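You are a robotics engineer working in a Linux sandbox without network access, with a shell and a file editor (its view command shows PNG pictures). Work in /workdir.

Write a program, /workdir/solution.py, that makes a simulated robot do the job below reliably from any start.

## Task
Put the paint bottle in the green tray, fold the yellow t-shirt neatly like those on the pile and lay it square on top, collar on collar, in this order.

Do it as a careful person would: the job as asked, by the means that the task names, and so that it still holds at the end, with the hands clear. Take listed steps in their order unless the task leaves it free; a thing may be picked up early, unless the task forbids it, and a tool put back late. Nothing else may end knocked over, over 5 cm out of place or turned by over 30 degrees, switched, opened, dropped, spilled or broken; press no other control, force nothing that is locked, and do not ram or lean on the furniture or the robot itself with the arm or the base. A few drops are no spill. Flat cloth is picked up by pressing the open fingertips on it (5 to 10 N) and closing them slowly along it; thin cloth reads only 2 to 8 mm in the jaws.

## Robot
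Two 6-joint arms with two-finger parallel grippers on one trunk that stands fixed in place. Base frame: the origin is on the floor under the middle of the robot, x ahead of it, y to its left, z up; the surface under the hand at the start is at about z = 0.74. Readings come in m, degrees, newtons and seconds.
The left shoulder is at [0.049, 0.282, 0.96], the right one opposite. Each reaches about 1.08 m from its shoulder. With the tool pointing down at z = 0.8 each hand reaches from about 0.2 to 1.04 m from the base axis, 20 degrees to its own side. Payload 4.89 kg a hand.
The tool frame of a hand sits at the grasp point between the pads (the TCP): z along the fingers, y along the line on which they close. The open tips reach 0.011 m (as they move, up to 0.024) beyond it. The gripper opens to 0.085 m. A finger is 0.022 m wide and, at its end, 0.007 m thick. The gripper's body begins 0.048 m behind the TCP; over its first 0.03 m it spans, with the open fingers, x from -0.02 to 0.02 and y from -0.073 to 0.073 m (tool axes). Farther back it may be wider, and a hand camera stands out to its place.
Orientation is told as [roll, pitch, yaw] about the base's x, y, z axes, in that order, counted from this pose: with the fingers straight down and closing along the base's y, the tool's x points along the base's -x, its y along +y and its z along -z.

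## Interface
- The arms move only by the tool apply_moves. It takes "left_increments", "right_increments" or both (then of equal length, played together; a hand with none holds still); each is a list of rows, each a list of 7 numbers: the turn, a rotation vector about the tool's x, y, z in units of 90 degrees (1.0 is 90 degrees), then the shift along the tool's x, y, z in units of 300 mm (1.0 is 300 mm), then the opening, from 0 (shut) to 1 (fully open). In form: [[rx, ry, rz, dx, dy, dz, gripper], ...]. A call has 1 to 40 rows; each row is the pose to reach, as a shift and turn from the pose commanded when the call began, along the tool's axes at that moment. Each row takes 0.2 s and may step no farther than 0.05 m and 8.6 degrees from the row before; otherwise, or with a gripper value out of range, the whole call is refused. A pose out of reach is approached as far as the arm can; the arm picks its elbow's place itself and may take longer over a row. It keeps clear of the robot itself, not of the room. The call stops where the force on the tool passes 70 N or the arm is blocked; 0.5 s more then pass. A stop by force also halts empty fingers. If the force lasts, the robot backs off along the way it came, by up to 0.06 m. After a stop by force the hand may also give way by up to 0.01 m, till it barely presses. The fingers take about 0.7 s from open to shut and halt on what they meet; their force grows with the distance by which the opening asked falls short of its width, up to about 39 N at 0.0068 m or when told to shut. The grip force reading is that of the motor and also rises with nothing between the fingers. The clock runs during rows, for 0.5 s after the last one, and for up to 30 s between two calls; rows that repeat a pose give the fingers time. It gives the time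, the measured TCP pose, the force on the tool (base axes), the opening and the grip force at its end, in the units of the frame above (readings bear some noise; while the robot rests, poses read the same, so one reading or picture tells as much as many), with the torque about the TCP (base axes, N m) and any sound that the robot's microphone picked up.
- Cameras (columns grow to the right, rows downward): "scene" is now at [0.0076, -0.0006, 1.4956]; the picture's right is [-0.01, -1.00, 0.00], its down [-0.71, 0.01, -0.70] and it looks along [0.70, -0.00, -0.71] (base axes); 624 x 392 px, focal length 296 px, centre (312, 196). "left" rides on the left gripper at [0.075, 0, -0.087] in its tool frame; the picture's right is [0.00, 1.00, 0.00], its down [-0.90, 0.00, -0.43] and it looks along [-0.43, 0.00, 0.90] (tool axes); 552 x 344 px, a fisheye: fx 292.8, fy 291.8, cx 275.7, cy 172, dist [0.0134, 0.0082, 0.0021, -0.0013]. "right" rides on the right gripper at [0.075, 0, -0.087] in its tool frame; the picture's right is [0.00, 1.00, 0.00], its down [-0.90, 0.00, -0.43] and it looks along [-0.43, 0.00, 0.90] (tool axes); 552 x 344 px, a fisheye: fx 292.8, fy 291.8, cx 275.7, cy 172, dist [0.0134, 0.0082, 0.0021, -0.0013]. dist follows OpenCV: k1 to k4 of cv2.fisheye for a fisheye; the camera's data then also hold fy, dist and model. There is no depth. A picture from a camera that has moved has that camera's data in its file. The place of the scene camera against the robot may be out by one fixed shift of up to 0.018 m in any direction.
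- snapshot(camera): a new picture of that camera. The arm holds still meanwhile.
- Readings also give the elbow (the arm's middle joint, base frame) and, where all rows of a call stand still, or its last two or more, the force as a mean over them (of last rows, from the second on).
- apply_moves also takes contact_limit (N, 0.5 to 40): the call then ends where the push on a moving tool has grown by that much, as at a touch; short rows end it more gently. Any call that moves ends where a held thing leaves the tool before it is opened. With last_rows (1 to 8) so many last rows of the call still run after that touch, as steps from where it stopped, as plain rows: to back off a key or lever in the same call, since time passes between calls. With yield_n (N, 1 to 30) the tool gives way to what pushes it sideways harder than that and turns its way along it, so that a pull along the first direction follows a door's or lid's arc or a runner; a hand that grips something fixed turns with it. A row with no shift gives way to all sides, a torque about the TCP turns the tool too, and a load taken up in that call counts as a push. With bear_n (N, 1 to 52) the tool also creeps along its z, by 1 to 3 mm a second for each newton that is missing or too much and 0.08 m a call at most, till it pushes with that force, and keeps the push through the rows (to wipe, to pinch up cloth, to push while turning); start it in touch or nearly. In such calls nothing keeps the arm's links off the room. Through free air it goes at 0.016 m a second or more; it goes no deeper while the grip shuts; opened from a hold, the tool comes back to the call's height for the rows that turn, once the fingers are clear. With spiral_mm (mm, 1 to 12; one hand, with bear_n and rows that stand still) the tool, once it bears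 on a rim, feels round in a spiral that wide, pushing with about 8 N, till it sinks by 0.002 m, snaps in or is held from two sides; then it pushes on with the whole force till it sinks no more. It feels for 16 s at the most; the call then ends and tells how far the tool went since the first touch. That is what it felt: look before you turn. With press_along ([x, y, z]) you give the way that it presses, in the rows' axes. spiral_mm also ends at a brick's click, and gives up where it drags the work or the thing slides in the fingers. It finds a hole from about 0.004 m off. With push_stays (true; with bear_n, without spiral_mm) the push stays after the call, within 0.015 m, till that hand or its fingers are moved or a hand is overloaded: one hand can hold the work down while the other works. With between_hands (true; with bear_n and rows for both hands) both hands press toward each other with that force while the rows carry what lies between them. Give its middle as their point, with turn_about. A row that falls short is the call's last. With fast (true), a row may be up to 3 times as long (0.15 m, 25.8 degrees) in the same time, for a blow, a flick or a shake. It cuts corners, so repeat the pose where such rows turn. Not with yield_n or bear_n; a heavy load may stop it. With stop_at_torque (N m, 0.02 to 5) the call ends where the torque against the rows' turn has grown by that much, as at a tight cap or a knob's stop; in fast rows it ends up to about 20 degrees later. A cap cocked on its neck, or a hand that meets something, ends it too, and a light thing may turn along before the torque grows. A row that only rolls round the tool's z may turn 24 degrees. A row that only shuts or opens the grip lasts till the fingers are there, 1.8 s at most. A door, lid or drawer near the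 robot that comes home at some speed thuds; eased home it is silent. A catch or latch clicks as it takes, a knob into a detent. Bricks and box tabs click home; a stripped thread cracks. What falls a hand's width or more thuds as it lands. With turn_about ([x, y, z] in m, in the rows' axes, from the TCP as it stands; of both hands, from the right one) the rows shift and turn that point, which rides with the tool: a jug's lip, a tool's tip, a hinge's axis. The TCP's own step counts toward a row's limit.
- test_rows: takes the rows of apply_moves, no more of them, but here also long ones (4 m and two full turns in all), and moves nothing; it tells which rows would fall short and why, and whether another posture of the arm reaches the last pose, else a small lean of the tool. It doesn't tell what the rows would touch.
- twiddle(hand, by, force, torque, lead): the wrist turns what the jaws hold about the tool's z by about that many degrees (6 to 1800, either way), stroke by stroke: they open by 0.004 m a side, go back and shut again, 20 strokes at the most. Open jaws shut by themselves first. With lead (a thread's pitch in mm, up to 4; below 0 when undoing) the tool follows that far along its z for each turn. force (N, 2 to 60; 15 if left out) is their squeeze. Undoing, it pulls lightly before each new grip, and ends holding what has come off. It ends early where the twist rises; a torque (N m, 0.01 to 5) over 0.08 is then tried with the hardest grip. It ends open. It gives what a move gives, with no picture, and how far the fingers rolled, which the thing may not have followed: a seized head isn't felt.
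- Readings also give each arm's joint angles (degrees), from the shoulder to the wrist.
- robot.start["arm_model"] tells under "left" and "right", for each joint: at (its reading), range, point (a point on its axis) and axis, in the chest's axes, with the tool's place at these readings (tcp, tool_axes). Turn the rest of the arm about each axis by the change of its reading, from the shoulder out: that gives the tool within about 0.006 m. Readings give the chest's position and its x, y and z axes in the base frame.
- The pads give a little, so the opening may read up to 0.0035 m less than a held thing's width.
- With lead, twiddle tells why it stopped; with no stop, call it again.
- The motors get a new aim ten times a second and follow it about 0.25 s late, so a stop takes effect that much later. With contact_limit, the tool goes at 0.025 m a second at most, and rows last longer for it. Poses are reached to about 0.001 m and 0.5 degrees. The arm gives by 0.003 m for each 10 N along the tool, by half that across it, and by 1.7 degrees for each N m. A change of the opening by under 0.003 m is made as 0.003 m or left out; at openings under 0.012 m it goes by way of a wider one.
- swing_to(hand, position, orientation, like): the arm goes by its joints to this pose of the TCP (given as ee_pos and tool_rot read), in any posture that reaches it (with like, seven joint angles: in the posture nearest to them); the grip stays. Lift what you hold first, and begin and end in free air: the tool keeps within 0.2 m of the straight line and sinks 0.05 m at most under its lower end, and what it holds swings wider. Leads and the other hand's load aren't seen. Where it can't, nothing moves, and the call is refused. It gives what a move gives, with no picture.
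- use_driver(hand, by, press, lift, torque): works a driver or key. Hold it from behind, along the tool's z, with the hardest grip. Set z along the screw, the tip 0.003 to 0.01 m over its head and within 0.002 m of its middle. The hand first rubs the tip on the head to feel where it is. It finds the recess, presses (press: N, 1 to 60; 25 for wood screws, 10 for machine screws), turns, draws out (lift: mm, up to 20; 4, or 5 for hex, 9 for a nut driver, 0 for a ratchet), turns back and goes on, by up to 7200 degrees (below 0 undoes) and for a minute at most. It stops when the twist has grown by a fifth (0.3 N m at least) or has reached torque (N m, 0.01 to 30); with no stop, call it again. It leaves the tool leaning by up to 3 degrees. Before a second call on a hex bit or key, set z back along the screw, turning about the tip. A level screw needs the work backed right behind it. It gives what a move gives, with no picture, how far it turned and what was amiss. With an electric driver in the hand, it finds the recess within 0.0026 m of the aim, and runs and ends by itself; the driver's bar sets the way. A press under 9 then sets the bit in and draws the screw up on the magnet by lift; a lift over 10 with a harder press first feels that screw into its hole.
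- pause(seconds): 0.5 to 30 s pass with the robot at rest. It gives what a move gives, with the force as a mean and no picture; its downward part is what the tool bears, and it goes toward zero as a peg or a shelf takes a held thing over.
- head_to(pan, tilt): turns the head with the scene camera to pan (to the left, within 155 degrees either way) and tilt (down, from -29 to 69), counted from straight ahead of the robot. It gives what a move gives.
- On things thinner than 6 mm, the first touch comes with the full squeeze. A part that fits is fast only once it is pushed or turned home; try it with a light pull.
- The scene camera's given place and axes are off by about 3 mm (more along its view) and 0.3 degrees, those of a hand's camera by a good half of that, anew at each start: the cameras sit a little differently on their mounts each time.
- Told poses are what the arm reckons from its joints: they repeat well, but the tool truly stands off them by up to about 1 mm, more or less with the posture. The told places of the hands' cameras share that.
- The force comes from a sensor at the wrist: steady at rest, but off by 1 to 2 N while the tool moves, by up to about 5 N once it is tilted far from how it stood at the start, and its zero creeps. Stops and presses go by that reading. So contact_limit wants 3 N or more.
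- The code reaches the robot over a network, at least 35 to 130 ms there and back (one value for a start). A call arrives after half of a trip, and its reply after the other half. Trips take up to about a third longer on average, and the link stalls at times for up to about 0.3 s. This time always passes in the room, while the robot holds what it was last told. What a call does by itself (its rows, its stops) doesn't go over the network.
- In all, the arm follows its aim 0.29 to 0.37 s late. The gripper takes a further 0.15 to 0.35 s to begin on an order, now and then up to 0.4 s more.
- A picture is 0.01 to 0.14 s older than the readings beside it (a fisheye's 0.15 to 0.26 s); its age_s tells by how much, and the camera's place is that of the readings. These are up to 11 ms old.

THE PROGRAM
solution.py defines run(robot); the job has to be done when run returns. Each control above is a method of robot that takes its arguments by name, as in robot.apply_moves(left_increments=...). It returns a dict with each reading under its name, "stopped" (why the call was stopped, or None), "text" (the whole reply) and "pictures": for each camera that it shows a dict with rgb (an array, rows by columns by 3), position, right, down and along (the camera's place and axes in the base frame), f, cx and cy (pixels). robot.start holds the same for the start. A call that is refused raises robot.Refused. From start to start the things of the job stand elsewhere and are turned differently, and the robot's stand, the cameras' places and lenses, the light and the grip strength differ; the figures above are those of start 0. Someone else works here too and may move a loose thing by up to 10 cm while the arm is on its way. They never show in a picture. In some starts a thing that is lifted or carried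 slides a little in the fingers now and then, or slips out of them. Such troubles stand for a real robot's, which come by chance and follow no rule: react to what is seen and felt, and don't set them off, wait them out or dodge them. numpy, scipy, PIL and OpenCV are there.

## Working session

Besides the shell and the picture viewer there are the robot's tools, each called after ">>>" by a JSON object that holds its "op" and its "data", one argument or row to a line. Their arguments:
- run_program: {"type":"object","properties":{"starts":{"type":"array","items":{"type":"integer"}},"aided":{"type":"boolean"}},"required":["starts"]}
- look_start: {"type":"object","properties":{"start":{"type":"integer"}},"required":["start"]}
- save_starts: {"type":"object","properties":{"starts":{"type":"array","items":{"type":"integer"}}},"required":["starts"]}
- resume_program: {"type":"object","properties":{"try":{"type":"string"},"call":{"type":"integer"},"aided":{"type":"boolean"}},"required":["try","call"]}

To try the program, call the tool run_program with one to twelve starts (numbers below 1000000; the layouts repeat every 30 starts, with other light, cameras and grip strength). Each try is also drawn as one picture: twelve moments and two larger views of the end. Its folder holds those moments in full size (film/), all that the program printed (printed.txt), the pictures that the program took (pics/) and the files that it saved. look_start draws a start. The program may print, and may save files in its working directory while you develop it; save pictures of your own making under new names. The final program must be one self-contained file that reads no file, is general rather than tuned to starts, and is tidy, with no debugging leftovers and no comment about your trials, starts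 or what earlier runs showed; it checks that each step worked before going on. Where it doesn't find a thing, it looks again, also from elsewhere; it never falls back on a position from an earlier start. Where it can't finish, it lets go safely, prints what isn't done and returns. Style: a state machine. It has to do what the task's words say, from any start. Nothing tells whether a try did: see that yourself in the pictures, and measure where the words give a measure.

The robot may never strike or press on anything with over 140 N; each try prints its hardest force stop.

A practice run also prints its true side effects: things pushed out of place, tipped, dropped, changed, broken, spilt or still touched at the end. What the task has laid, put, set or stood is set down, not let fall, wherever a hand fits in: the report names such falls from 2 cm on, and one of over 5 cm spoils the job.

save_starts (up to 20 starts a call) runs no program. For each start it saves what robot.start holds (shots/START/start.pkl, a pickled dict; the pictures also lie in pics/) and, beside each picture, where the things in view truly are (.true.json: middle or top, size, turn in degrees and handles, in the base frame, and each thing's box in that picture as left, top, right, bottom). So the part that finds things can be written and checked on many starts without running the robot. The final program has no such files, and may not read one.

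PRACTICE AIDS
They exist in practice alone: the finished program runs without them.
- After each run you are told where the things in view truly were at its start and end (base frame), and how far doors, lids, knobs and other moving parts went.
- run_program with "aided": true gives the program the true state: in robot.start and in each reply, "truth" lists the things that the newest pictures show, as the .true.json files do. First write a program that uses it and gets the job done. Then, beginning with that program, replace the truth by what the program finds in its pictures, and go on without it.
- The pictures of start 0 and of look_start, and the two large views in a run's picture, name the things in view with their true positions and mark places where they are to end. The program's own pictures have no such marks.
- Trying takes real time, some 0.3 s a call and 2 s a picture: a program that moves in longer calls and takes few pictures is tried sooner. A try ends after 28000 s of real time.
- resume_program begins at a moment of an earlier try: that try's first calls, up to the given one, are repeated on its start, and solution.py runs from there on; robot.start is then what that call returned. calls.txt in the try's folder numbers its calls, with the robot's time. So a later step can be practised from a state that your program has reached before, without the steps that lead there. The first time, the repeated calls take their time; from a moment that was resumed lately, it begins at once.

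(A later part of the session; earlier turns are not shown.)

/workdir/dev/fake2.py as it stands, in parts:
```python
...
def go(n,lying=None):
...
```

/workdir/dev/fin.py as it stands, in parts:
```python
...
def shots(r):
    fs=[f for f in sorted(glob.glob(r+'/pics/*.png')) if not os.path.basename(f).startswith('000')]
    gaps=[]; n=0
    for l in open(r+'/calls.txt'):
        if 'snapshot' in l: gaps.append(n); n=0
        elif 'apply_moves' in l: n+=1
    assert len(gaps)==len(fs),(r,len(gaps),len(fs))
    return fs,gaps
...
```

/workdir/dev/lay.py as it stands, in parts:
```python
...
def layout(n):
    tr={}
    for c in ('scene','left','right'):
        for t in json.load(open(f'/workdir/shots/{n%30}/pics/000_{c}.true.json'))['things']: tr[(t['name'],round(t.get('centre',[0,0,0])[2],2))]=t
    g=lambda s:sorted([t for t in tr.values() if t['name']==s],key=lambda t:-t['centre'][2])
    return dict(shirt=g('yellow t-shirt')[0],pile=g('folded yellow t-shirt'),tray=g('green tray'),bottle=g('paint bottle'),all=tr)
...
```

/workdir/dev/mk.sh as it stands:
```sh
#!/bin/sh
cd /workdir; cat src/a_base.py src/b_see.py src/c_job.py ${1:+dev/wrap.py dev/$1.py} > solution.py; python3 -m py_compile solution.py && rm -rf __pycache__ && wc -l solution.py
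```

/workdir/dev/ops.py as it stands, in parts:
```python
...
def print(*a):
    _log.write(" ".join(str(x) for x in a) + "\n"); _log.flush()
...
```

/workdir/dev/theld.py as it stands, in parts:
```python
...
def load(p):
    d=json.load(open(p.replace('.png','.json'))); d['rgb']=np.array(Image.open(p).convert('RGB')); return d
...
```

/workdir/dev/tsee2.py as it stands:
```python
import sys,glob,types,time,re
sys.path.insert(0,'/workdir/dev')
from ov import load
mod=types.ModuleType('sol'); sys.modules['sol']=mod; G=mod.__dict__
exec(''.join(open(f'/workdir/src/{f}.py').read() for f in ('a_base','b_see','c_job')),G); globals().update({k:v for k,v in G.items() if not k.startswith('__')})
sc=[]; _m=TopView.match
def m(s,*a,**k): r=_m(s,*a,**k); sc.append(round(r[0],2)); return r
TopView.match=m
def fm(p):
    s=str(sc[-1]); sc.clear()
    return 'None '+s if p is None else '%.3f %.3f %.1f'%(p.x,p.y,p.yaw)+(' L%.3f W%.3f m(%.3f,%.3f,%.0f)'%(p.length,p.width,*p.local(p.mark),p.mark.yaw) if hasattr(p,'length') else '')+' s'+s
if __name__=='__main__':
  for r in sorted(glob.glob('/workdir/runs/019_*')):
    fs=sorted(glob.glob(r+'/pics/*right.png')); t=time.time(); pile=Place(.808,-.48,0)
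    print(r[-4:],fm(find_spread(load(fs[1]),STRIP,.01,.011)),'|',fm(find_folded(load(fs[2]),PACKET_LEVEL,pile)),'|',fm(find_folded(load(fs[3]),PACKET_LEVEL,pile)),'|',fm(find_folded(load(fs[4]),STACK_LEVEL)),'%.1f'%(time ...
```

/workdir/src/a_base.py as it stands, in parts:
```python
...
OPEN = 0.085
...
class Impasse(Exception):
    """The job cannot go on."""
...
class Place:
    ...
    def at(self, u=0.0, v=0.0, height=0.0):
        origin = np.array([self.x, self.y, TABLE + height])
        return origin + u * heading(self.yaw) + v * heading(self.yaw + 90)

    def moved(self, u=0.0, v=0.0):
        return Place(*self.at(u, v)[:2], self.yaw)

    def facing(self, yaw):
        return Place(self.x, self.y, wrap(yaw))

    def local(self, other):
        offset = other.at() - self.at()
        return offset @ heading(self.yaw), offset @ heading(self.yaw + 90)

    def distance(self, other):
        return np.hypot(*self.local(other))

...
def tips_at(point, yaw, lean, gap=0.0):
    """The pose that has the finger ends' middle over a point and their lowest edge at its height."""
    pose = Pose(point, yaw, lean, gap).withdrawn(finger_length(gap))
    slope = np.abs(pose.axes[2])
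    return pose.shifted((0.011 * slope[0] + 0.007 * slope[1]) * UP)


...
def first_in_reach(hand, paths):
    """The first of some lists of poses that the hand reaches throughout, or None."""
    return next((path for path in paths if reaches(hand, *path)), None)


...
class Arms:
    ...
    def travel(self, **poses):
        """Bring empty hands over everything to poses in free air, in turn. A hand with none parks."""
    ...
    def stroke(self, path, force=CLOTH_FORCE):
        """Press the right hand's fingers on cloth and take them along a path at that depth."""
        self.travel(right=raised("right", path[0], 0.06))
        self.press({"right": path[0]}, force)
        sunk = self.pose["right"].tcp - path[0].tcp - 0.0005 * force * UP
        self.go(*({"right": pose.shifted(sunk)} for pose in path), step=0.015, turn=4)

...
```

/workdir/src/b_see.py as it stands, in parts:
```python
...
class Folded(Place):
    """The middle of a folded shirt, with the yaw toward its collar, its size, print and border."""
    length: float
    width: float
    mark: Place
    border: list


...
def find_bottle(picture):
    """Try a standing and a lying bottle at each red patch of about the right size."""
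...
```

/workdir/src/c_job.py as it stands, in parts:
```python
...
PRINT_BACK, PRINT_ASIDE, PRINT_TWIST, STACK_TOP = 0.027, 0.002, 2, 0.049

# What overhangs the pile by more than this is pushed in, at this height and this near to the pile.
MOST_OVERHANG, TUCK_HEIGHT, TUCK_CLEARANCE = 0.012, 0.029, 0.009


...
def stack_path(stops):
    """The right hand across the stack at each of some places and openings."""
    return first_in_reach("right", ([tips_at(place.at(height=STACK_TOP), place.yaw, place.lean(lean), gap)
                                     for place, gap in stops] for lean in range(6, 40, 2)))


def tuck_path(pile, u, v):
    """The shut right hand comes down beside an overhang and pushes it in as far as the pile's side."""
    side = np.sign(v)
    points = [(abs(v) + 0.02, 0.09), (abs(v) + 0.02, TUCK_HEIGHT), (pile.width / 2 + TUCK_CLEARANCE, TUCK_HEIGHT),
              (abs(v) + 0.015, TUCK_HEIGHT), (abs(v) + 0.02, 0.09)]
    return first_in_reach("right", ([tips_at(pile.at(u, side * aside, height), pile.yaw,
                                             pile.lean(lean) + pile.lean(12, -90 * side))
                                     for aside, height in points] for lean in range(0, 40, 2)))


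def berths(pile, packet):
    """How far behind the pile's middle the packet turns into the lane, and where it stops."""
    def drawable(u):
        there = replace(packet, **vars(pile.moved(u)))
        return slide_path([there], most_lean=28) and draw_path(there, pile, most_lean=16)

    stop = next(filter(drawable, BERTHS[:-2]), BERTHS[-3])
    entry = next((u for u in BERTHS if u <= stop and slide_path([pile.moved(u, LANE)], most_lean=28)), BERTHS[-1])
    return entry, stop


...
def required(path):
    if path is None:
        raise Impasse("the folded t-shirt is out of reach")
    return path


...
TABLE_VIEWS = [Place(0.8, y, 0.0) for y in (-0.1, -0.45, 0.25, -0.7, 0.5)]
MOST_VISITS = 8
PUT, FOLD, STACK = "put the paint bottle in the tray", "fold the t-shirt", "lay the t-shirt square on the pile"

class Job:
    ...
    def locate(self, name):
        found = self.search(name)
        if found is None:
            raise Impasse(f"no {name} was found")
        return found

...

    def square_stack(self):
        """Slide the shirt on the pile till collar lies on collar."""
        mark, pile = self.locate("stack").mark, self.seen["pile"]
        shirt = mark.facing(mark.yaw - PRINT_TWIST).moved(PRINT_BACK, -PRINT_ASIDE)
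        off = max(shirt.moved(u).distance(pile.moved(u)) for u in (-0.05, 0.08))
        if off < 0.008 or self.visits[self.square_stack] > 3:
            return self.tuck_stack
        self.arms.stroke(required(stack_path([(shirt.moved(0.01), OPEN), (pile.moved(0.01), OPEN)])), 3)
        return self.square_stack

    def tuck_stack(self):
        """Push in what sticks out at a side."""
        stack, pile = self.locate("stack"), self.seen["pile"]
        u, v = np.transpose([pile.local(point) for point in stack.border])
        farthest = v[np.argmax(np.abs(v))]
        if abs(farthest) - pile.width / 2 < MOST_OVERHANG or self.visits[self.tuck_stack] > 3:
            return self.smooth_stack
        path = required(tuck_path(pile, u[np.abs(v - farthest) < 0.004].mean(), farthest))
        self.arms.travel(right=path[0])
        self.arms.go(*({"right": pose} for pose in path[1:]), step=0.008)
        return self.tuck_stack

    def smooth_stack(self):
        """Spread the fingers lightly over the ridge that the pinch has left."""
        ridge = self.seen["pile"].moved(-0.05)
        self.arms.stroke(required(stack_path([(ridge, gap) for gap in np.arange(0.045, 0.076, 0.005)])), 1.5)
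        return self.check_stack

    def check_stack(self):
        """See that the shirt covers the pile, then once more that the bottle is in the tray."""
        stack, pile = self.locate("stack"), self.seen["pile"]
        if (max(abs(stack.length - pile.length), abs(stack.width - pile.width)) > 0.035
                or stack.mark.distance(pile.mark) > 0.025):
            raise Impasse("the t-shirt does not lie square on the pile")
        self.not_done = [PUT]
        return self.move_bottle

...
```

View /workdir/pics/o.png

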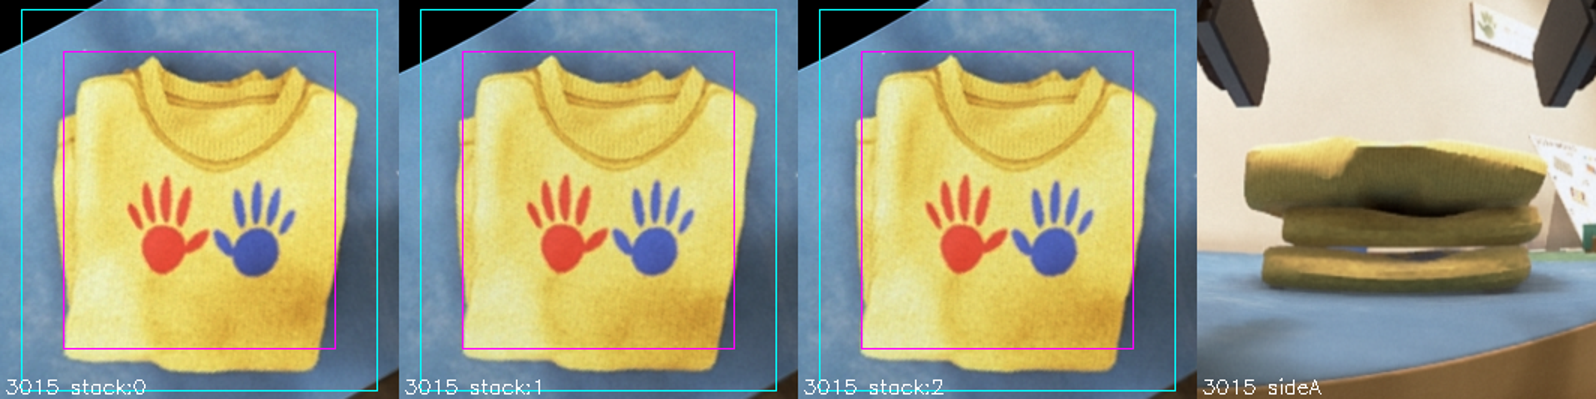

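```bash
cd /workdir && python3 - <<'EOF'
p='src/c_job.py'; s=open(p).read()
i=s.index('def tuck_path('); j=s.index('def berths(')
s=s[:i]+'''def tuck_path(pile, u, v):
    """The shut right hand comes down beside an overhang and pushes it in over the pile's edge."""
    beside, inside = v + np.copysign(0.02, v), np.copysign(pile.width / 2 - 0.003, v)
    points = [(beside, 0.09), (beside, TUCK_HEIGHT), (inside, TUCK_HEIGHT), (beside, TUCK_HEIGHT), (beside, 0.09)]
    return first_in_reach("right", ([tips_at(pile.at(u, *point), pile.yaw, pile.lean(lean)) for point in points]
                                    for lean in range(0, 40, 2)))


'''+s[j:]
a='''# What overhangs the pile by more than this is pushed in, at this height and this near to the pile.
MOST_OVERHANG, TUCK_HEIGHT, TUCK_CLEARANCE = 0.012, 0.029, 0.009
'''
assert a in s
s=s.replace(a,'''# What overhangs a side of the pile by more than this is pushed in, at this height.
MOST_OVERHANG, TUCK_HEIGHT = 0.012, 0.042
''')
i=s.index('    def square_stack(self):'); j=s.index('    def smooth_stack(self):')
s=s[:i]+'''    def square_stack(self):
        """Slide the shirt on the pile till collar lies on collar, and push in what sticks out at a side."""
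        stack, pile = self.locate("stack"), self.seen["pile"]
        shirt = stack.mark.facing(stack.mark.yaw - PRINT_TWIST).moved(PRINT_BACK, -PRINT_ASIDE)
        u, v = pile.spans(stack.border)
        farthest = v[np.argmax(np.abs(v))]
        if self.visits[self.square_stack] > MOST_TOUCHES:
            return self.smooth_stack
        if max(shirt.moved(end).distance(pile.moved(end)) for end in (-0.05, 0.08)) > 0.008:
            self.arms.stroke(required(stack_path([(shirt.moved(0.01), OPEN), (pile.moved(0.01), OPEN)])), 3)
        elif abs(farthest) > pile.width / 2 + MOST_OVERHANG:
            path = required(tuck_path(pile, u[np.abs(v - farthest) < 0.004].mean(), farthest))
            self.arms.travel(right=path[0])
            self.arms.go(*({"right": pose} for pose in path[1:]), step=0.007)
        else:
            return self.smooth_stack
        return self.square_stack

'''+s[j:]
s=s.replace('MOST_VISITS = 8\n','MOST_VISITS, MOST_TOUCHES = 8, 5\n')
i=s.index('        stack, pile = self.locate("stack"), self.seen["pile"]\n        if (max(abs(stack.length'); j=s.index('            raise Impasse("the t-shirt does not lie square')
s=s[:i]+'''        stack, pile = self.locate("stack"), self.seen["pile"]
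        u, v = pile.spans(stack.border)
        overhang = max(np.abs(u).max() - pile.length / 2, np.abs(v).max() - pile.width / 2)
        if max(overhang, stack.mark.distance(pile.mark)) > NEAT:
'''+s[j:]
s=s.replace('MOST_VISITS, MOST_TOUCHES = 8, 5\n','MOST_VISITS, MOST_TOUCHES = 8, 5\nNEAT = 0.025\n')
s=s.replace('u, v = pile.spans(stack.border)','u, v = stack.border_from(pile)')
open(p,'w').write(s)
p='src/b_see.py'; s=open(p).read()
a='''    mark: Place
    border: list
'''
s=s.replace(a,a+'''
    def border_from(self, place):
        """The u and v of the border in a place's frame."""
        return np.transpose([place.local(point) for point in self.border])
''')
open(p,'w').write(s)
EOF
for o in .1 -.1; do OV=$o python3 dev/fake2.py 5 13 27 2>&1 | cut -c1-200; done; sh dev/mk.sh
```

```text
5 t=330 calls=89 B r45 | shift -0.040 lean 24 | (0.195, 0.21) | slide(-0.03,) 32 | slide(-0.03,) 34 | draw 22 | Done.
13 t=330 calls=87 B r45 | shift -0.008 lean 16 | (0.21, 0.21) | slide() 30 | slide() 34 | draw 16 | Done.
27 t=306 calls=88 B r45 | shift -0.012 lean 8 | (0.195, 0.21) | slide() 38 | TAPE -0.003 | draw 18 | Done.
5 t=330 calls=89 B r45 | shift -0.040 lean 24 | (0.195, 0.21) | slide(-0.03,) 32 | slide(-0.03,) 34 | draw 22 | Done.
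13 t=330 calls=87 B r45 | shift -0.008 lean 16 | (0.21, 0.21) | slide() 30 | slide() 34 | draw 16 | Done.
27 t=306 calls=88 B r45 | shift -0.012 lean 8 | (0.195, 0.21) | slide() 38 | TAPE -0.003 | draw 18 | Done.
933 solution.py
```

>>> {"op": "run_program", "data": {
  "starts": [3005,3010,3013,3016,3022,3023,3025,3026,3027,3028,3045,3075]
}}

```text
start 3005: the program ran to its end; ended at 335 s after 129 calls; force stops 0; side effects: none; picture: runs/030_start3005/film.png
truly, at the start (base frame, m): paint bottle middle [0.809, -0.27, 0.79], turned -75.0 degrees; green tray inside top [0.81, 0.201, 0.744], turned -117.0 degrees; yellow t-shirt middle [0.899, -0.075, 0.742], its own corners (two of the hem, then the upper outer ends) [[0.716, 0.06, 0.742], [0.717, -0.209, 0.745], [0.986, -0.284, 0.743], [0.986, 0.134, 0.743]], the middle of its top edge [1.06, -0.075, 0.742], 100% lying open; green tray middle [0.81, 0.201, 0.75], turned -117.0 degrees; folded yellow t-shirt middle [0.822, -0.492, 0.77], turned -89.0 degrees; folded yellow t-shirt middle [0.818, -0.489, 0.75], turned -91.0 degrees
truly, at the end (base frame, m): paint bottle middle [0.809, 0.204, 0.794], turned -55.0 degrees; green tray inside top [0.81, 0.201, 0.744], turned -117.0 degrees; yellow t-shirt middle [0.81, -0.488, 0.792], its own corners (two of the hem, then the upper outer ends) [[0.892, -0.428, 0.788], [0.874, -0.499, 0.793], [0.855, -0.449, 0.795], [0.839, -0.531, 0.79]], the middle of its top edge [0.897, -0.491, 0.782], 28% lying open; folded yellow t-shirt middle [0.816, -0.487, 0.77], turned -87.0 degrees; folded yellow t-shirt middle [0.816, -0.483, 0.75], turned -89.0 degrees; paint pot strip middle [0.86, 0.65, 0.748], turned -12.0 degrees
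Trying again: stopped in row 2 (right hand): the held thing left the tool; the commanded pose is now the measured one
Trying again: stopped in row 4 (right hand): the held thing left the tool; the commanded pose is now the measured one
Done.

start 3010: the program ran to its end; ended at 338 s after 125 calls; force stops 0; side effects: none; picture: runs/030_start3010/film.png
truly, at the start (base frame, m): paint bottle middle [0.688, -0.32, 0.79], turned -109.0 degrees; green tray inside top [0.739, 0.147, 0.744], turned -95.0 degrees; yellow t-shirt middle [0.848, -0.125, 0.742], its own corners (two of the hem, then the upper outer ends) [[0.666, 0.009, 0.742], [0.666, -0.26, 0.745], [0.936, -0.335, 0.743], [0.936, 0.084, 0.743]], the middle of its top edge [1.009, -0.125, 0.742], 100% lying open; green tray middle [0.739, 0.147, 0.75], turned -95.0 degrees; folded yellow t-shirt middle [0.857, -0.515, 0.77], turned -113.0 degrees; folded yellow t-shirt middle [0.854, -0.515, 0.75], turned -116.0 degrees
truly, at the end (base frame, m): paint bottle middle [0.739, 0.148, 0.794], turned -75.0 degrees; green tray inside top [0.739, 0.147, 0.744], turned -95.0 degrees; yellow t-shirt middle [0.847, -0.516, 0.791], its own corners (two of the hem, then the upper outer ends) [[0.933, -0.526, 0.789], [0.886, -0.587, 0.791], [0.898, -0.5, 0.794], [0.868, -0.567, 0.792]], the middle of its top edge [0.926, -0.551, 0.784], 28% lying open; paint pot strip middle [0.81, 0.6, 0.748], turned -12.0 degrees; folded yellow t-shirt middle [0.857, -0.514, 0.77], turned -112.0 degrees; folded yellow t-shirt middle [0.854, -0.515, 0.75], turned -115.0 degrees
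Done.

start 3013: the program ran to its end; ended at 291 s after 109 calls; force stops 0; side effects: none; picture: runs/030_start3013/film.png
truly, at the start (base frame, m): paint bottle middle [0.74, -0.209, 0.79], turned -101.0 degrees; green tray inside top [0.746, 0.192, 0.744], turned -105.0 degrees; yellow t-shirt middle [0.849, -0.025, 0.742], its own corners (two of the hem, then the upper outer ends) [[0.667, 0.109, 0.742], [0.666, -0.16, 0.745], [0.936, -0.235, 0.743], [0.937, 0.184, 0.743]], the middle of its top edge [1.01, -0.025, 0.742], 100% lying open; green tray middle [0.746, 0.192, 0.75], turned -105.0 degrees; folded yellow t-shirt middle [0.89, -0.357, 0.77], turned -71.0 degrees
truly, at the end (base frame, m): paint bottle middle [0.746, 0.193, 0.794], turned -74.0 degrees; green tray inside top [0.746, 0.192, 0.744], turned -105.0 degrees; yellow t-shirt middle [0.879, -0.36, 0.792], its own corners (two of the hem, then the upper outer ends) [[0.95, -0.304, 0.79], [0.963, -0.379, 0.791], [0.896, -0.308, 0.794], [0.919, -0.411, 0.789]], the middle of its top edge [0.962, -0.327, 0.787], 28% lying open; paint pot strip middle [0.81, 0.7, 0.748], turned -12.0 degrees; folded yellow t-shirt middle [0.897, -0.355, 0.77], turned -71.0 degrees; green tray middle [0.746, 0.192, 0.75], turned -105.0 degrees; folded yellow t-shirt middle [0.89, -0.348, 0.75], turned -74.0 degrees
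Done.

start 3016: the program ran to its end; ended at 279 s after 109 calls; force stops 0; side effects: none; picture: runs/030_start3016/film.png
truly, at the start (base frame, m): paint bottle middle [0.693, -0.184, 0.79], turned -54.0 degrees; green tray inside top [0.878, 0.316, 0.744], turned -89.0 degrees; yellow t-shirt middle [0.849, 0.025, 0.742], its own corners (two of the hem, then the upper outer ends) [[0.667, 0.159, 0.742], [0.666, -0.11, 0.745], [0.936, -0.185, 0.743], [0.937, 0.234, 0.743]], the middle of its top edge [1.01, 0.025, 0.742], 100% lying open; green tray middle [0.878, 0.316, 0.75], turned -89.0 degrees; folded yellow t-shirt middle [0.865, -0.351, 0.77], turned -82.0 degrees; folded yellow t-shirt middle [0.863, -0.344, 0.75], turned -85.0 degrees
truly, at the end (base frame, m): paint bottle middle [0.88, 0.321, 0.794], turned -17.0 degrees; green tray inside top [0.878, 0.316, 0.744], turned -89.0 degrees; yellow t-shirt middle [0.853, -0.355, 0.791], its own corners (two of the hem, then the upper outer ends) [[0.933, -0.332, 0.786], [0.925, -0.398, 0.789], [0.884, -0.307, 0.796], [0.88, -0.414, 0.789]], the middle of its top edge [0.946, -0.345, 0.783], 29% lying open; folded yellow t-shirt middle [0.867, -0.351, 0.77], turned -82.0 degrees; long wall middle [0.683, -0.83, 0.762], turned 90.0 degrees; folded yellow t-shirt middle [0.864, -0.344, 0.75], turned -85.0 degrees; paint pot strip middle [0.81, 0.75, 0.748], turned -12.0 degrees; long wall middle [0.735, -0.83, 0.762], turned -90.0 degrees
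Done.

start 3022: the program ran to its end; ended at 321 s after 123 calls; force stops 0; side effects: none; picture: runs/030_start3022/film.png
truly, at the start (base frame, m): paint bottle middle [0.701, -0.248, 0.79], turned -67.0 degrees; green tray inside top [0.719, 0.261, 0.744], turned -68.0 degrees; yellow t-shirt middle [0.799, -0.025, 0.742], its own corners (two of the hem, then the upper outer ends) [[0.617, 0.11, 0.742], [0.616, -0.16, 0.745], [0.886, -0.235, 0.743], [0.887, 0.184, 0.743]], the middle of its top edge [0.96, -0.025, 0.742], 100% lying open; folded yellow t-shirt middle [0.767, -0.439, 0.77], turned -73.0 degrees; folded yellow t-shirt middle [0.763, -0.431, 0.75], turned -76.0 degrees; green tray middle [0.719, 0.261, 0.75], turned -68.0 degrees
truly, at the end (base frame, m): paint bottle middle [0.718, 0.263, 0.794], turned -32.0 degrees; green tray inside top [0.719, 0.261, 0.744], turned -68.0 degrees; yellow t-shirt middle [0.758, -0.443, 0.791], its own corners (two of the hem, then the upper outer ends) [[0.826, -0.398, 0.789], [0.839, -0.454, 0.79], [0.788, -0.398, 0.794], [0.8, -0.466, 0.795]], the middle of its top edge [0.841, -0.423, 0.782], 28% lying open; folded yellow t-shirt middle [0.767, -0.435, 0.77], turned -71.0 degrees; folded yellow t-shirt middle [0.764, -0.428, 0.75], turned -74.0 degrees; paint pot strip middle [0.76, 0.7, 0.748], turned -12.0 degrees; green tray middle [0.719, 0.261, 0.75], turned -68.0 degrees
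Trying again: stopped in row 4 (right hand): the held thing left the tool; the commanded pose is now the measured one
Done.

start 3023: the program ran to its end; ended at 324 s after 122 calls; force stops 0; side effects: none; picture: runs/030_start3023/film.png
truly, at the start (base frame, m): paint bottle middle [0.678, -0.244, 0.79], turned -80.0 degrees; green tray inside top [0.749, 0.186, 0.744], turned -59.0 degrees; yellow t-shirt middle [0.849, -0.075, 0.742], its own corners (two of the hem, then the upper outer ends) [[0.666, 0.059, 0.742], [0.666, -0.21, 0.745], [0.936, -0.285, 0.743], [0.937, 0.134, 0.743]], the middle of its top edge [1.01, -0.075, 0.742], 100% lying open; green tray middle [0.749, 0.186, 0.75], turned -59.0 degrees
truly, at the end (base frame, m): paint bottle middle [0.75, 0.192, 0.794], turned -50.0 degrees; green tray inside top [0.749, 0.186, 0.744], turned -59.0 degrees; yellow t-shirt middle [0.855, -0.439, 0.792], its own corners (two of the hem, then the upper outer ends) [[0.952, -0.41, 0.789], [0.916, -0.483, 0.792], [0.91, -0.436, 0.795], [0.891, -0.472, 0.794]], the middle of its top edge [0.937, -0.467, 0.786], 29% lying open; paint pot strip middle [0.81, 0.65, 0.748], turned -12.0 degrees; folded yellow t-shirt middle [0.863, -0.436, 0.77], turned -104.0 degrees; folded yellow t-shirt middle [0.859, -0.44, 0.75], turned -107.0 degrees
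Done.

start 3025: the program ran to its end; ended at 301 s after 112 calls; force stops 0; side effects: none; picture: runs/030_start3025/film.png
truly, at the start (base frame, m): paint bottle middle [0.647, -0.166, 0.79], turned -68.0 degrees; green tray inside top [0.706, 0.28, 0.744], turned -77.0 degrees; yellow t-shirt middle [0.799, 0.025, 0.742], its own corners (two of the hem, then the upper outer ends) [[0.617, 0.16, 0.742], [0.616, -0.11, 0.745], [0.886, -0.185, 0.743], [0.887, 0.234, 0.743]], the middle of its top edge [0.96, 0.025, 0.742], 100% lying open; green tray middle [0.706, 0.28, 0.75], turned -77.0 degrees; folded yellow t-shirt middle [0.788, -0.341, 0.77], turned -94.0 degrees; folded yellow t-shirt middle [0.784, -0.342, 0.75], turned -97.0 degrees
truly, at the end (base frame, m): paint bottle middle [0.707, 0.282, 0.794], turned -41.0 degrees; green tray inside top [0.706, 0.28, 0.744], turned -77.0 degrees; yellow t-shirt middle [0.778, -0.342, 0.792], its own corners (two of the hem, then the upper outer ends) [[0.86, -0.33, 0.791], [0.839, -0.391, 0.79], [0.821, -0.307, 0.794], [0.809, -0.389, 0.79]], the middle of its top edge [0.869, -0.354, 0.785], 28% lying open; folded yellow t-shirt middle [0.787, -0.341, 0.77], turned -94.0 degrees; green tray middle [0.706, 0.28, 0.75], turned -77.0 degrees; folded yellow t-shirt middle [0.784, -0.342, 0.75], turned -97.0 degrees; paint pot strip middle [0.76, 0.75, 0.748], turned -12.0 degrees; long wall middle [0.633, -0.83, 0.762], turned 90.0 degrees; long wall middle [0.685, -0.83, 0.762], turned -90.0 degrees
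Done.

start 3026: the program ran to its end; ended at 308 s after 117 calls; force stops 0; side effects: none; picture: runs/030_start3026/film.png
truly, at the start (base frame, m): paint bottle middle [0.755, -0.222, 0.79], turned -65.0 degrees; green tray inside top [0.683, 0.19, 0.744], turned -84.0 degrees; yellow t-shirt middle [0.799, -0.025, 0.742], its own corners (two of the hem, then the upper outer ends) [[0.617, 0.11, 0.742], [0.616, -0.16, 0.745], [0.886, -0.235, 0.743], [0.887, 0.184, 0.743]], the middle of its top edge [0.96, -0.025, 0.742], 100% lying open; green tray middle [0.683, 0.19, 0.75], turned -84.0 degrees; folded yellow t-shirt middle [0.761, -0.448, 0.77], turned -96.0 degrees; folded yellow t-shirt middle [0.757, -0.45, 0.75], turned -98.0 degrees
truly, at the end (base frame, m): paint bottle middle [0.685, 0.191, 0.794], turned -32.0 degrees; green tray inside top [0.683, 0.19, 0.744], turned -84.0 degrees; yellow t-shirt middle [0.753, -0.448, 0.791], its own corners (two of the hem, then the upper outer ends) [[0.843, -0.406, 0.791], [0.825, -0.495, 0.79], [0.797, -0.417, 0.792], [0.794, -0.469, 0.786]], the middle of its top edge [0.835, -0.464, 0.785], 29% lying open; folded yellow t-shirt middle [0.762, -0.443, 0.77], turned -92.0 degrees; folded yellow t-shirt middle [0.758, -0.444, 0.75], turned -95.0 degrees; paint pot strip middle [0.76, 0.7, 0.748], turned -12.0 degrees; green tray middle [0.683, 0.19, 0.75], turned -84.0 degrees
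Done.

start 3027: the program ran to its end; ended at 276 s after 110 calls; force stops 0; side effects: none; picture: runs/030_start3027/film.png
truly, at the start (base frame, m): paint bottle middle [0.785, -0.308, 0.79], turned -72.0 degrees; green tray inside top [0.744, 0.088, 0.744], turned -75.0 degrees; yellow t-shirt middle [0.849, -0.125, 0.742], its own corners (two of the hem, then the upper outer ends) [[0.666, 0.01, 0.742], [0.667, -0.259, 0.745], [0.936, -0.334, 0.743], [0.936, 0.084, 0.743]], the middle of its top edge [1.01, -0.125, 0.742], 100% lying open; green tray middle [0.744, 0.088, 0.75], turned -75.0 degrees
truly, at the end (base frame, m): paint bottle middle [0.743, 0.095, 0.794], turned -42.0 degrees; green tray inside top [0.744, 0.088, 0.744], turned -75.0 degrees; yellow t-shirt middle [0.885, -0.49, 0.792], its own corners (two of the hem, then the upper outer ends) [[0.97, -0.47, 0.789], [0.948, -0.546, 0.79], [0.925, -0.456, 0.794], [0.933, -0.507, 0.785]], the middle of its top edge [0.972, -0.501, 0.782], 28% lying open; paint pot strip middle [0.81, 0.6, 0.748], turned -12.0 degrees; folded yellow t-shirt middle [0.895, -0.487, 0.77], turned -95.0 degrees; folded yellow t-shirt middle [0.895, -0.489, 0.75], turned -97.0 degrees
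Done.

start 3028: the program ran to its end; ended at 299 s after 111 calls; force stops 0; side effects: none; picture: runs/030_start3028/film.png
truly, at the start (base frame, m): paint bottle middle [0.641, -0.298, 0.79], turned -82.0 degrees; green tray inside top [0.734, 0.217, 0.744], turned -92.0 degrees; yellow t-shirt middle [0.799, -0.075, 0.742], its own corners (two of the hem, then the upper outer ends) [[0.616, 0.06, 0.742], [0.617, -0.209, 0.745], [0.886, -0.284, 0.743], [0.886, 0.134, 0.743]], the middle of its top edge [0.96, -0.075, 0.742], 100% lying open; green tray middle [0.734, 0.217, 0.75], turned -92.0 degrees; folded yellow t-shirt middle [0.819, -0.439, 0.77], turned -66.0 degrees; folded yellow t-shirt middle [0.814, -0.432, 0.75], turned -68.0 degrees
truly, at the end (base frame, m): paint bottle middle [0.737, 0.216, 0.794], turned -46.0 degrees; green tray inside top [0.734, 0.217, 0.744], turned -92.0 degrees; yellow t-shirt middle [0.81, -0.444, 0.792], its own corners (two of the hem, then the upper outer ends) [[0.874, -0.391, 0.79], [0.894, -0.465, 0.794], [0.833, -0.387, 0.794], [0.862, -0.465, 0.794]], the middle of its top edge [0.889, -0.403, 0.788], 28% lying open; folded yellow t-shirt middle [0.819, -0.44, 0.77], turned -66.0 degrees; paint pot strip middle [0.76, 0.65, 0.748], turned -12.0 degrees; folded yellow t-shirt middle [0.814, -0.432, 0.75], turned -68.0 degrees; green tray middle [0.734, 0.217, 0.75], turned -92.0 degrees
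Done.

start 3045: the program ran to its end; ended at 279 s after 106 calls; force stops 0; side effects: none; picture: runs/030_start3045/film.png
truly, at the start (base frame, m): paint bottle middle [0.689, -0.305, 0.79], turned -73.0 degrees; green tray inside top [0.672, 0.115, 0.744], turned -91.0 degrees; yellow t-shirt middle [0.798, -0.125, 0.742], its own corners (two of the hem, then the upper outer ends) [[0.616, 0.01, 0.742], [0.616, -0.26, 0.745], [0.886, -0.335, 0.743], [0.886, 0.084, 0.743]], the middle of its top edge [0.959, -0.125, 0.742], 100% lying open; folded yellow t-shirt middle [0.75, -0.482, 0.77], turned -120.0 degrees; folded yellow t-shirt middle [0.747, -0.478, 0.75], turned -123.0 degrees; green tray middle [0.672, 0.115, 0.75], turned -91.0 degrees
truly, at the end (base frame, m): paint bottle middle [0.674, 0.115, 0.794], turned -40.0 degrees; green tray inside top [0.672, 0.115, 0.744], turned -91.0 degrees; yellow t-shirt middle [0.74, -0.477, 0.791], its own corners (two of the hem, then the upper outer ends) [[0.836, -0.496, 0.787], [0.785, -0.56, 0.791], [0.785, -0.454, 0.795], [0.746, -0.529, 0.79]], the middle of its top edge [0.814, -0.517, 0.788], 28% lying open; folded yellow t-shirt middle [0.75, -0.482, 0.77], turned -120.0 degrees; folded yellow t-shirt middle [0.747, -0.478, 0.75], turned -123.0 degrees; paint pot strip middle [0.76, 0.6, 0.748], turned -12.0 degrees
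Done.

start 3075: the program ran to its end; ended at 337 s after 128 calls; force stops 0; side effects: none; picture: runs/030_start3075/film.png
truly, at the start (base frame, m): paint bottle middle [0.689, -0.304, 0.79], turned -73.0 degrees; green tray inside top [0.672, 0.115, 0.744], turned -91.0 degrees; yellow t-shirt middle [0.799, -0.125, 0.742], its own corners (two of the hem, then the upper outer ends) [[0.616, 0.01, 0.742], [0.617, -0.259, 0.745], [0.886, -0.334, 0.743], [0.886, 0.084, 0.743]], the middle of its top edge [0.96, -0.125, 0.742], 100% lying open; green tray middle [0.672, 0.115, 0.75], turned -91.0 degrees; folded yellow t-shirt middle [0.75, -0.482, 0.77], turned -120.0 degrees; folded yellow t-shirt middle [0.748, -0.477, 0.75], turned -123.0 degrees
truly, at the end (base frame, m): paint bottle middle [0.673, 0.116, 0.794], turned -34.0 degrees; green tray inside top [0.672, 0.115, 0.744], turned -91.0 degrees; yellow t-shirt middle [0.742, -0.478, 0.793], its own corners (two of the hem, then the upper outer ends) [[0.834, -0.487, 0.792], [0.779, -0.554, 0.79], [0.802, -0.463, 0.795], [0.731, -0.539, 0.792]], the middle of its top edge [0.816, -0.525, 0.782], 28% lying open; folded yellow t-shirt middle [0.752, -0.48, 0.77], turned -118.0 degrees; folded yellow t-shirt middle [0.749, -0.476, 0.75], turned -121.0 degrees; paint pot strip middle [0.76, 0.6, 0.748], turned -12.0 degrees
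Trying again: stopped in row 2 (right hand): the held thing left the tool; the commanded pose is now the measured one
Done.
```

```bash
cd /workdir && cp solution.py dev/final_030.py; python3 dev/fin.py 030 st0 st; python3 - <<'EOF'
import sys; sys.path.insert(0,'/workdir/dev')
from fin import *
for n in (3005,3022,3075,3010,3023): print(n,shots(f'/workdir/runs/030_start{n}')[1])
EOF
```

```text
3005 L5 pk0(179,171) berth(225,4,1)(187,164) strokes 2 | st0 (192,176) mk(-17,-9,-5) over[fold,collar,R,L](8,10,14,-2) | st (192,170) mk(-25,-1,-1) over[fold,collar,R,L](12,2,0,8)
3010 L10 pk0(176,166) berth(223,3,0)(181,162) strokes 4 | st0 (189,176) mk(-22,-6,-7) over[fold,collar,R,L](10,15,21,-4) | st (185,170) mk(-25,-3,-1) over[fold,collar,R,L](7,5,8,-2)
3013 L13 pk0(179,158) berth(207,3,0)(183,155) strokes 2 | st0 (190,165) mk(-29,7,4) over[fold,collar,R,L](7,6,0,2) | st (187,165) mk(-28,3,5) over[fold,collar,R,L](6,5,0,2)
3016 L16 pk0(184,166) berth(205,7,0)(185,154) strokes 1 | st0 (195,165) mk(-25,7,0) over[fold,collar,R,L](11,9,4,-2) | st (192,165) mk(-23,5,0) over[fold,collar,R,L](9,9,6,-2)
3022 L22 pk0(175,166) berth(222,4,2)(182,164) strokes 3 | st0 (190,184) mk(-34,-7,-12) over[fold,collar,R,L](20,4,26,-4) | st (188,171) mk(-27,-3,-1) over[fold,collar,R,L](7,5,10,0)
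3023 L23 pk0(180,176) berth(223,4,1)(186,172) strokes 2 | st0 (191,185) mk(-25,-5,-9) over[fold,collar,R,L](9,10,30,-4) | st (188,179) mk(-25,1,-1) over[fold,collar,R,L](7,3,14,2)
3025 L25 pk0(181,165) berth(223,2,2)(188,161) strokes 2 | st0 (199,169) mk(-25,2,-4) over[fold,collar,R,L](12,10,8,-2) | st (196,170) mk(-24,-2,-1) over[fold,collar,R,L](9,10,8,0)
3026 L26 pk0(176,167) berth(225,2,2)(181,169) strokes 1 | st0 (183,184) mk(-28,-6,-6) over[fold,collar,R,L](9,6,24,-2) | st (181,179) mk(-26,0,-1) over[fold,collar,R,L](3,4,10,6)
3027 L27 pk0(184,161) berth(204,3,-3)(186,156) strokes 2 | st0 (196,174) mk(-23,-2,-3) over[fold,collar,R,L](11,13,16,-4) | st (192,170) mk(-26,-2,1) over[fold,collar,R,L](10,9,12,-4)
3028 L28 pk0(177,161) berth(223,1,1)(184,160) strokes 2 | st0 (191,169) mk(-33,3,6) over[fold,collar,R,L](11,3,-2,8) | st (187,169) mk(-31,3,3) over[fold,collar,R,L](6,4,0,6)
3045 L15 pk0(173,165) berth(222,2,2)(179,160) strokes 1 | st0 (188,169) mk(-33,4,0) over[fold,collar,R,L](9,0,4,2) | st (184,170) mk(-32,2,2) over[fold,collar,R,L](6,1,4,2)
3075 L15 pk0(179,160) berth(222,3,1)(185,156) strokes 2 | st0 (193,178) mk(-30,-8,-10) over[fold,collar,R,L](11,7,24,-4) | st (190,165) mk(-26,-3,1) over[fold,collar,R,L](7,6,2,0)
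3005 [1, 1, 1, 1, 7, 1, 1, 7, 4, 1, 1, 9, 9, 1, 1, 8, 5, 1, 1, 7, 5, 5, 1, 1]
3022 [1, 1, 1, 1, 1, 7, 4, 1, 1, 8, 9, 1, 1, 5, 8, 1, 1, 7, 5, 5, 5, 1, 1]
3075 [1, 1, 1, 1, 1, 7, 1, 1, 6, 4, 1, 1, 9, 9, 1, 1, 5, 5, 1, 1, 7, 5, 5, 1, 1]
3010 [1, 1, 1, 1, 7, 4, 1, 1, 9, 9, 1, 1, 5, 5, 1, 1, 7, 5, 5, 5, 5, 1, 1]
3023 [1, 1, 1, 1, 6, 4, 1, 1, 9, 9, 1, 1, 5, 5, 1, 1, 7, 5, 5, 3, 5, 1, 1]
```

View /workdir/pics/o.png

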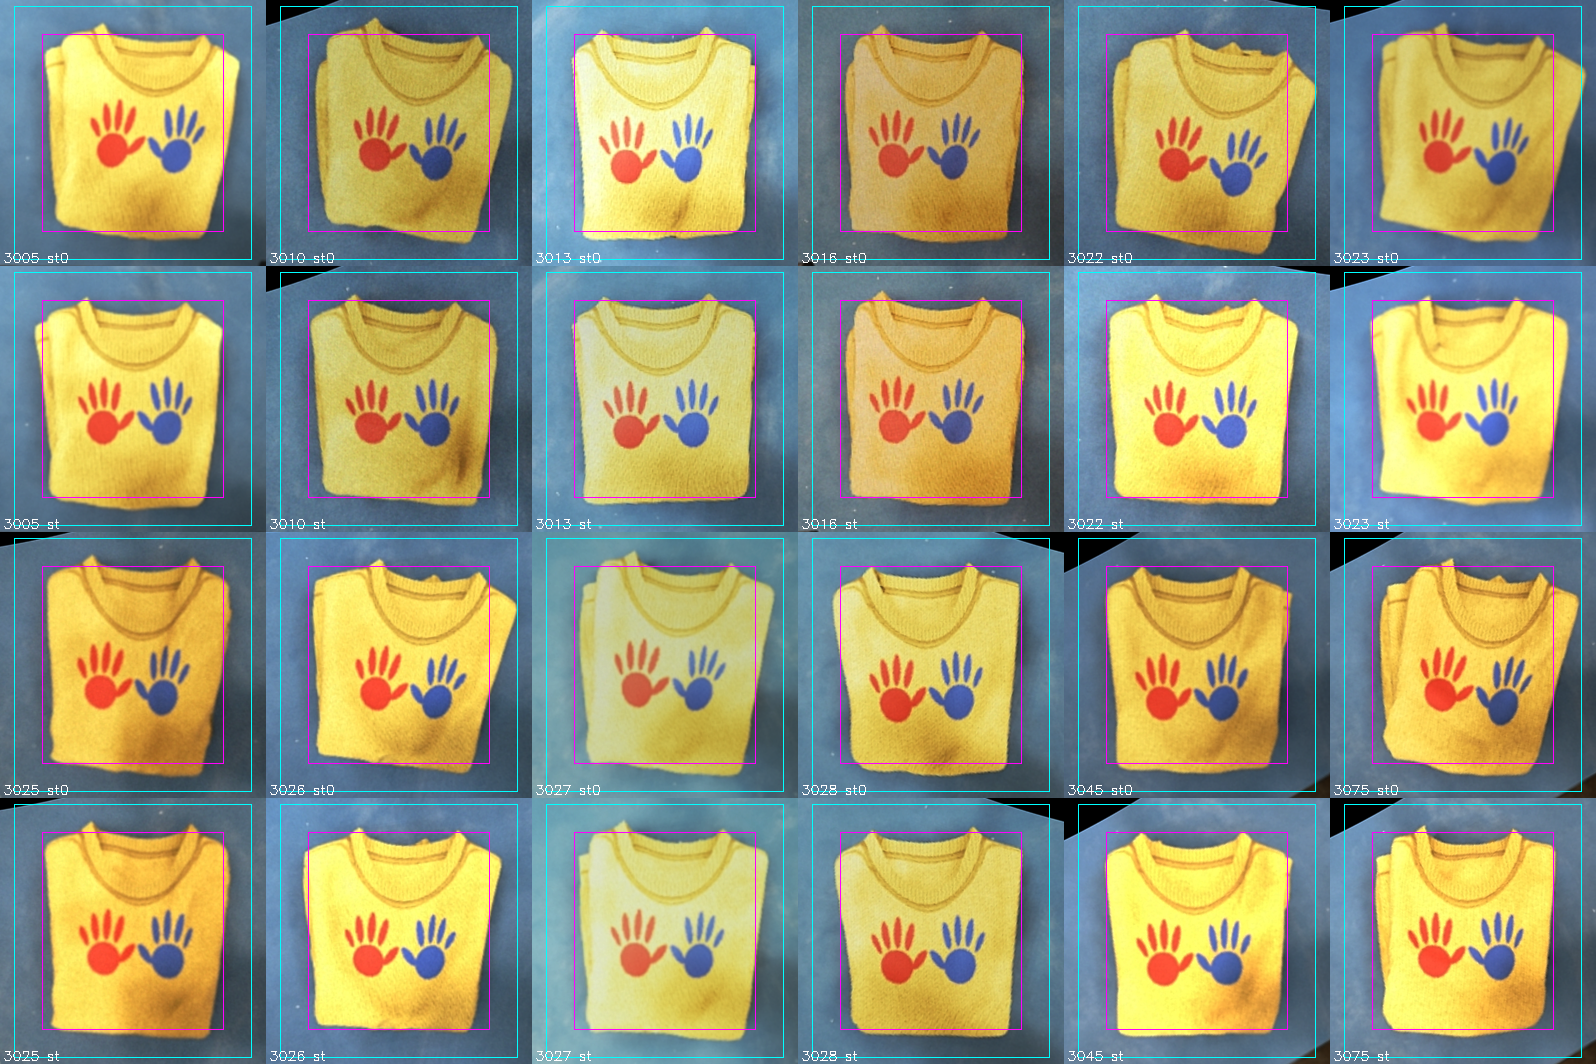

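```bash
cd /workdir && python3 - <<'EOF'
import sys; sys.path.insert(0,'/workdir/dev')
from fin import *
T=[]
for r in ('030_start3005','030_start3075','027_start3011'):
    fs,g=shots('/workdir/runs/'+r); k=next(i for i,x in enumerate(g) if x>=7)
    a,b=find_bottle(load(fs[k-1])),find_bottle(load(fs[k+1])); print(r,a,b,'moved %.3f'%a.distance(b))
    L=open(f'/workdir/runs/{r}/calls.txt').read().splitlines(); sn=[i for i,l in enumerate(L) if 'snapshot' in l]
    print('  ',[l.split(' s ')[0] for l in L[sn[k-1]:sn[k]]])
    T.append(load(fs[k+1])['rgb'][::-1,::-1][40:304,76:476])
Image.fromarray(np.hstack(T)).save('/workdir/pics/o.png')
EOF
```

```text
030_start3005 Bottle(x=np.float64(0.8072671755725191), y=np.float64(-0.26960839694656485), yaw=0, upright=True) Bottle(x=np.float64(0.8045109185441941), y=np.float64(-0.26369896013864813), yaw=0, upright=True) moved 0.007
   ['12 31.1', '13 36.4', '14 38.8', '15 40.1', '16 41.1', '17 43.3', '18 44.6', '19 53.0', '20 54.0']
030_start3075 Bottle(x=np.float64(0.6905091603053435), y=np.float64(-0.3025099236641221), yaw=0, upright=True) Bottle(x=np.float64(0.6913922942206655), y=np.float64(-0.3024975481611208), yaw=0, upright=True) moved 0.001
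   ['15 36.4', '16 41.8', '17 43.5', '18 44.8', '19 45.9', '20 48.0', '21 49.4', '22 57.6', '23 58.6']
027_start3011 Bottle(x=np.float64(0.7004296296296296), y=np.float64(-0.20434444444444438), yaw=0, upright=True) Bottle(x=np.float64(0.7088530892448512), y=np.float64(-0.11554302059496566), yaw=0, upright=True) moved 0.089
   ['15 36.2', '16 41.5', '17 43.7', '18 44.8', '19 45.7', '20 47.3', '21 48.4', '22 50.5', '23 51.8', '24 59.7', '25 60.8']
```

View /workdir/pics/o.png

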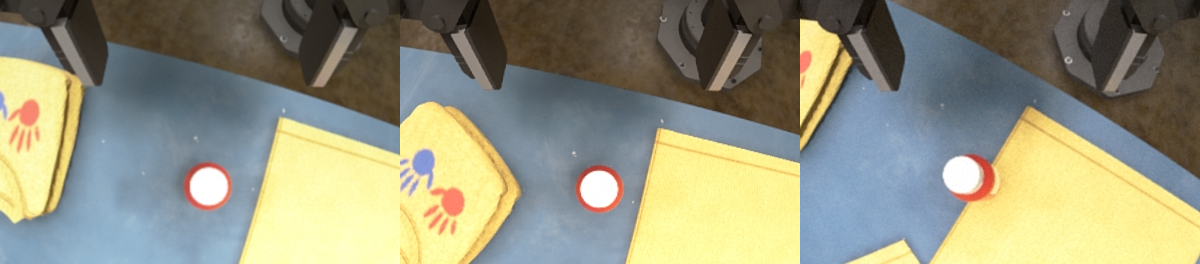

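```bash
cd /workdir; cat dev/lay.py; python3 - <<'EOF'
import sys; sys.path.insert(0,'/workdir/dev')
from lay import layout
known={3:(.823,-.451,-93),4:(.808,-.48,-92),14:(.851,-.471,-68),23:(.863,-.436,-104),27:(.895,-.487,-95),24:(.81,-.517,-94),5:(.822,-.492,-89)}
for n in range(30):
    L=layout(n); s=L['shirt']; x0=s['own_corners'][0][0]; yc=s['centre'][1]
    P=known.get(n) or ((*L['pile'][0]['centre'][:2],L['pile'][0]['yaw']) if L['pile'] else None); b=L['bottle'][0]['centre']; t=L['tray'][0]['centre'] if L['tray'] else None
    print(n,'%.3f %.3f'%(x0,yc),'pile',P and '%.3f %.3f %d'%(P[0]-x0,P[1]-yc,P[2]+90),'bot %.3f %.3f'%(b[0]-x0,b[1]-yc),'tray',t and '%.3f %.3f'%(t[0]-x0,t[1]-yc))
EOF
```

```text
import sys,json
sys.path.insert(0,'/workdir/dev')
from base import *
def layout(n):
    tr={}
    for c in ('scene','left','right'):
        for t in json.load(open(f'/workdir/shots/{n%30}/pics/000_{c}.true.json'))['things']: tr[(t['name'],round(t.get('centre',[0,0,0])[2],2))]=t
    g=lambda s:sorted([t for t in tr.values() if t['name']==s],key=lambda t:-t['centre'][2])
    return dict(shirt=g('yellow t-shirt')[0],pile=g('folded yellow t-shirt'),tray=g('green tray'),bottle=g('paint bottle'),all=tr)
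if __name__=='__main__':
  for n in range(30):
    L=layout(n); s=L['shirt']; x0=s['own_corners'][0][0]; yc=s['centre'][1]
    if not L['pile']: print(n,x0,yc,'no pile'); continue
    P=L['pile'][0]; C=V(*P['centre']); psi=P['yaw']+90 if 'yaw' in P else None
    if psi is None: print(P); break
    psi=(psi+180)%360-180
    d=heading(psi); l=heading(psi+90)
    f=lambda a,b,h='left':np.hypot(*(C+a*d+b*l-BASE[h])[:2])
    print(n,'x0 %.3f yc %.3f'%(x0,yc),'pile %.3f %.3f psi %4.0f'%(C[0],C[1],psi),'| L: nearleft %.3f midleft %.3f farleft %.3f'%(f(-.089,.08),f(0,.08),f(.089,.08)),'| R: far %.3f'%f(.089,0,'right'),'| edge gap %.3f'%(C[0]-x0+.034),'tray',L['tray'][0]['centre'][:2] if L['tray'] else None)
0 0.616 -0.075 pile 0.169 -0.398 22 bot 0.143 -0.224 tray 0.143 0.268
1 0.616 -0.075 pile 0.106 -0.422 -4 bot 0.101 -0.194 tray 0.094 0.257
2 0.666 -0.075 pile 0.113 -0.406 2 bot 0.201 -0.218 tray 0.133 0.280
3 0.667 -0.025 pile 0.156 -0.426 -3 bot 0.070 -0.217 tray 0.092 0.221
4 0.666 -0.075 pile 0.142 -0.405 -2 bot 0.161 -0.234 tray 0.099 0.275
5 0.716 -0.075 pile 0.106 -0.417 1 bot 0.093 -0.195 tray 0.094 0.276
6 0.667 -0.025 pile 0.148 -0.391 -10 bot 0.019 -0.166 tray 0.084 0.202
7 0.617 0.025 pile 0.108 -0.373 6 bot 0.012 -0.213 tray 0.067 0.248
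8 0.667 0.025 pile 0.166 -0.395 20 bot 0.047 -0.223 tray 0.086 0.256
9 0.667 0.025 pile 0.147 -0.400 -10 bot 0.075 -0.187 tray 0.059 0.225
10 0.666 -0.125 pile 0.191 -0.390 -23 bot 0.022 -0.195 tray 0.073 0.272
11 0.617 0.025 pile 0.120 -0.412 -2 bot 0.083 -0.230 tray 0.089 0.251
12 0.616 -0.075 pile 0.151 -0.371 -32 bot 0.150 -0.178 tray 0.091 0.217
13 0.667 -0.025 pile 0.223 -0.332 19 bot 0.073 -0.184 tray 0.079 0.217
14 0.666 -0.075 pile 0.185 -0.396 22 bot 0.072 -0.223 tray 0.071 0.240
15 0.616 -0.125 pile 0.134 -0.357 -30 bot 0.073 -0.180 tray 0.056 0.240
16 0.667 0.025 pile 0.198 -0.376 8 bot 0.026 -0.209 tray 0.211 0.291
17 0.617 -0.025 pile 0.119 -0.422 -11 bot 0.190 -0.222 tray 0.127 0.281
18 0.716 -0.075 pile 0.128 -0.375 -19 bot 0.146 -0.162 tray 0.145 0.290
19 0.617 0.075 pile 0.141 -0.385 -6 bot 0.135 -0.215 tray 0.071 0.224
20 0.666 -0.075 pile 0.158 -0.415 -22 bot 0.179 -0.217 tray 0.132 0.276
21 0.666 -0.125 pile 0.158 -0.424 27 bot 0.047 -0.192 tray 0.113 0.270
22 0.616 -0.025 pile 0.151 -0.413 17 bot 0.085 -0.223 tray 0.102 0.287
23 0.666 -0.075 pile 0.197 -0.361 -14 bot 0.012 -0.169 tray 0.083 0.261
24 0.616 -0.125 pile 0.194 -0.392 -4 bot 0.057 -0.200 tray 0.150 0.294
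25 0.616 0.025 pile 0.172 -0.366 -4 bot 0.031 -0.191 tray 0.089 0.255
26 0.617 -0.025 pile 0.144 -0.423 -6 bot 0.138 -0.197 tray 0.066 0.215
27 0.666 -0.125 pile 0.229 -0.362 -5 bot 0.118 -0.183 tray 0.078 0.213
28 0.616 -0.075 pile 0.203 -0.365 24 bot 0.025 -0.223 tray 0.118 0.292
29 0.666 -0.125 pile 0.137 -0.401 -36 bot 0.094 -0.178 tray 0.094 0.254
```

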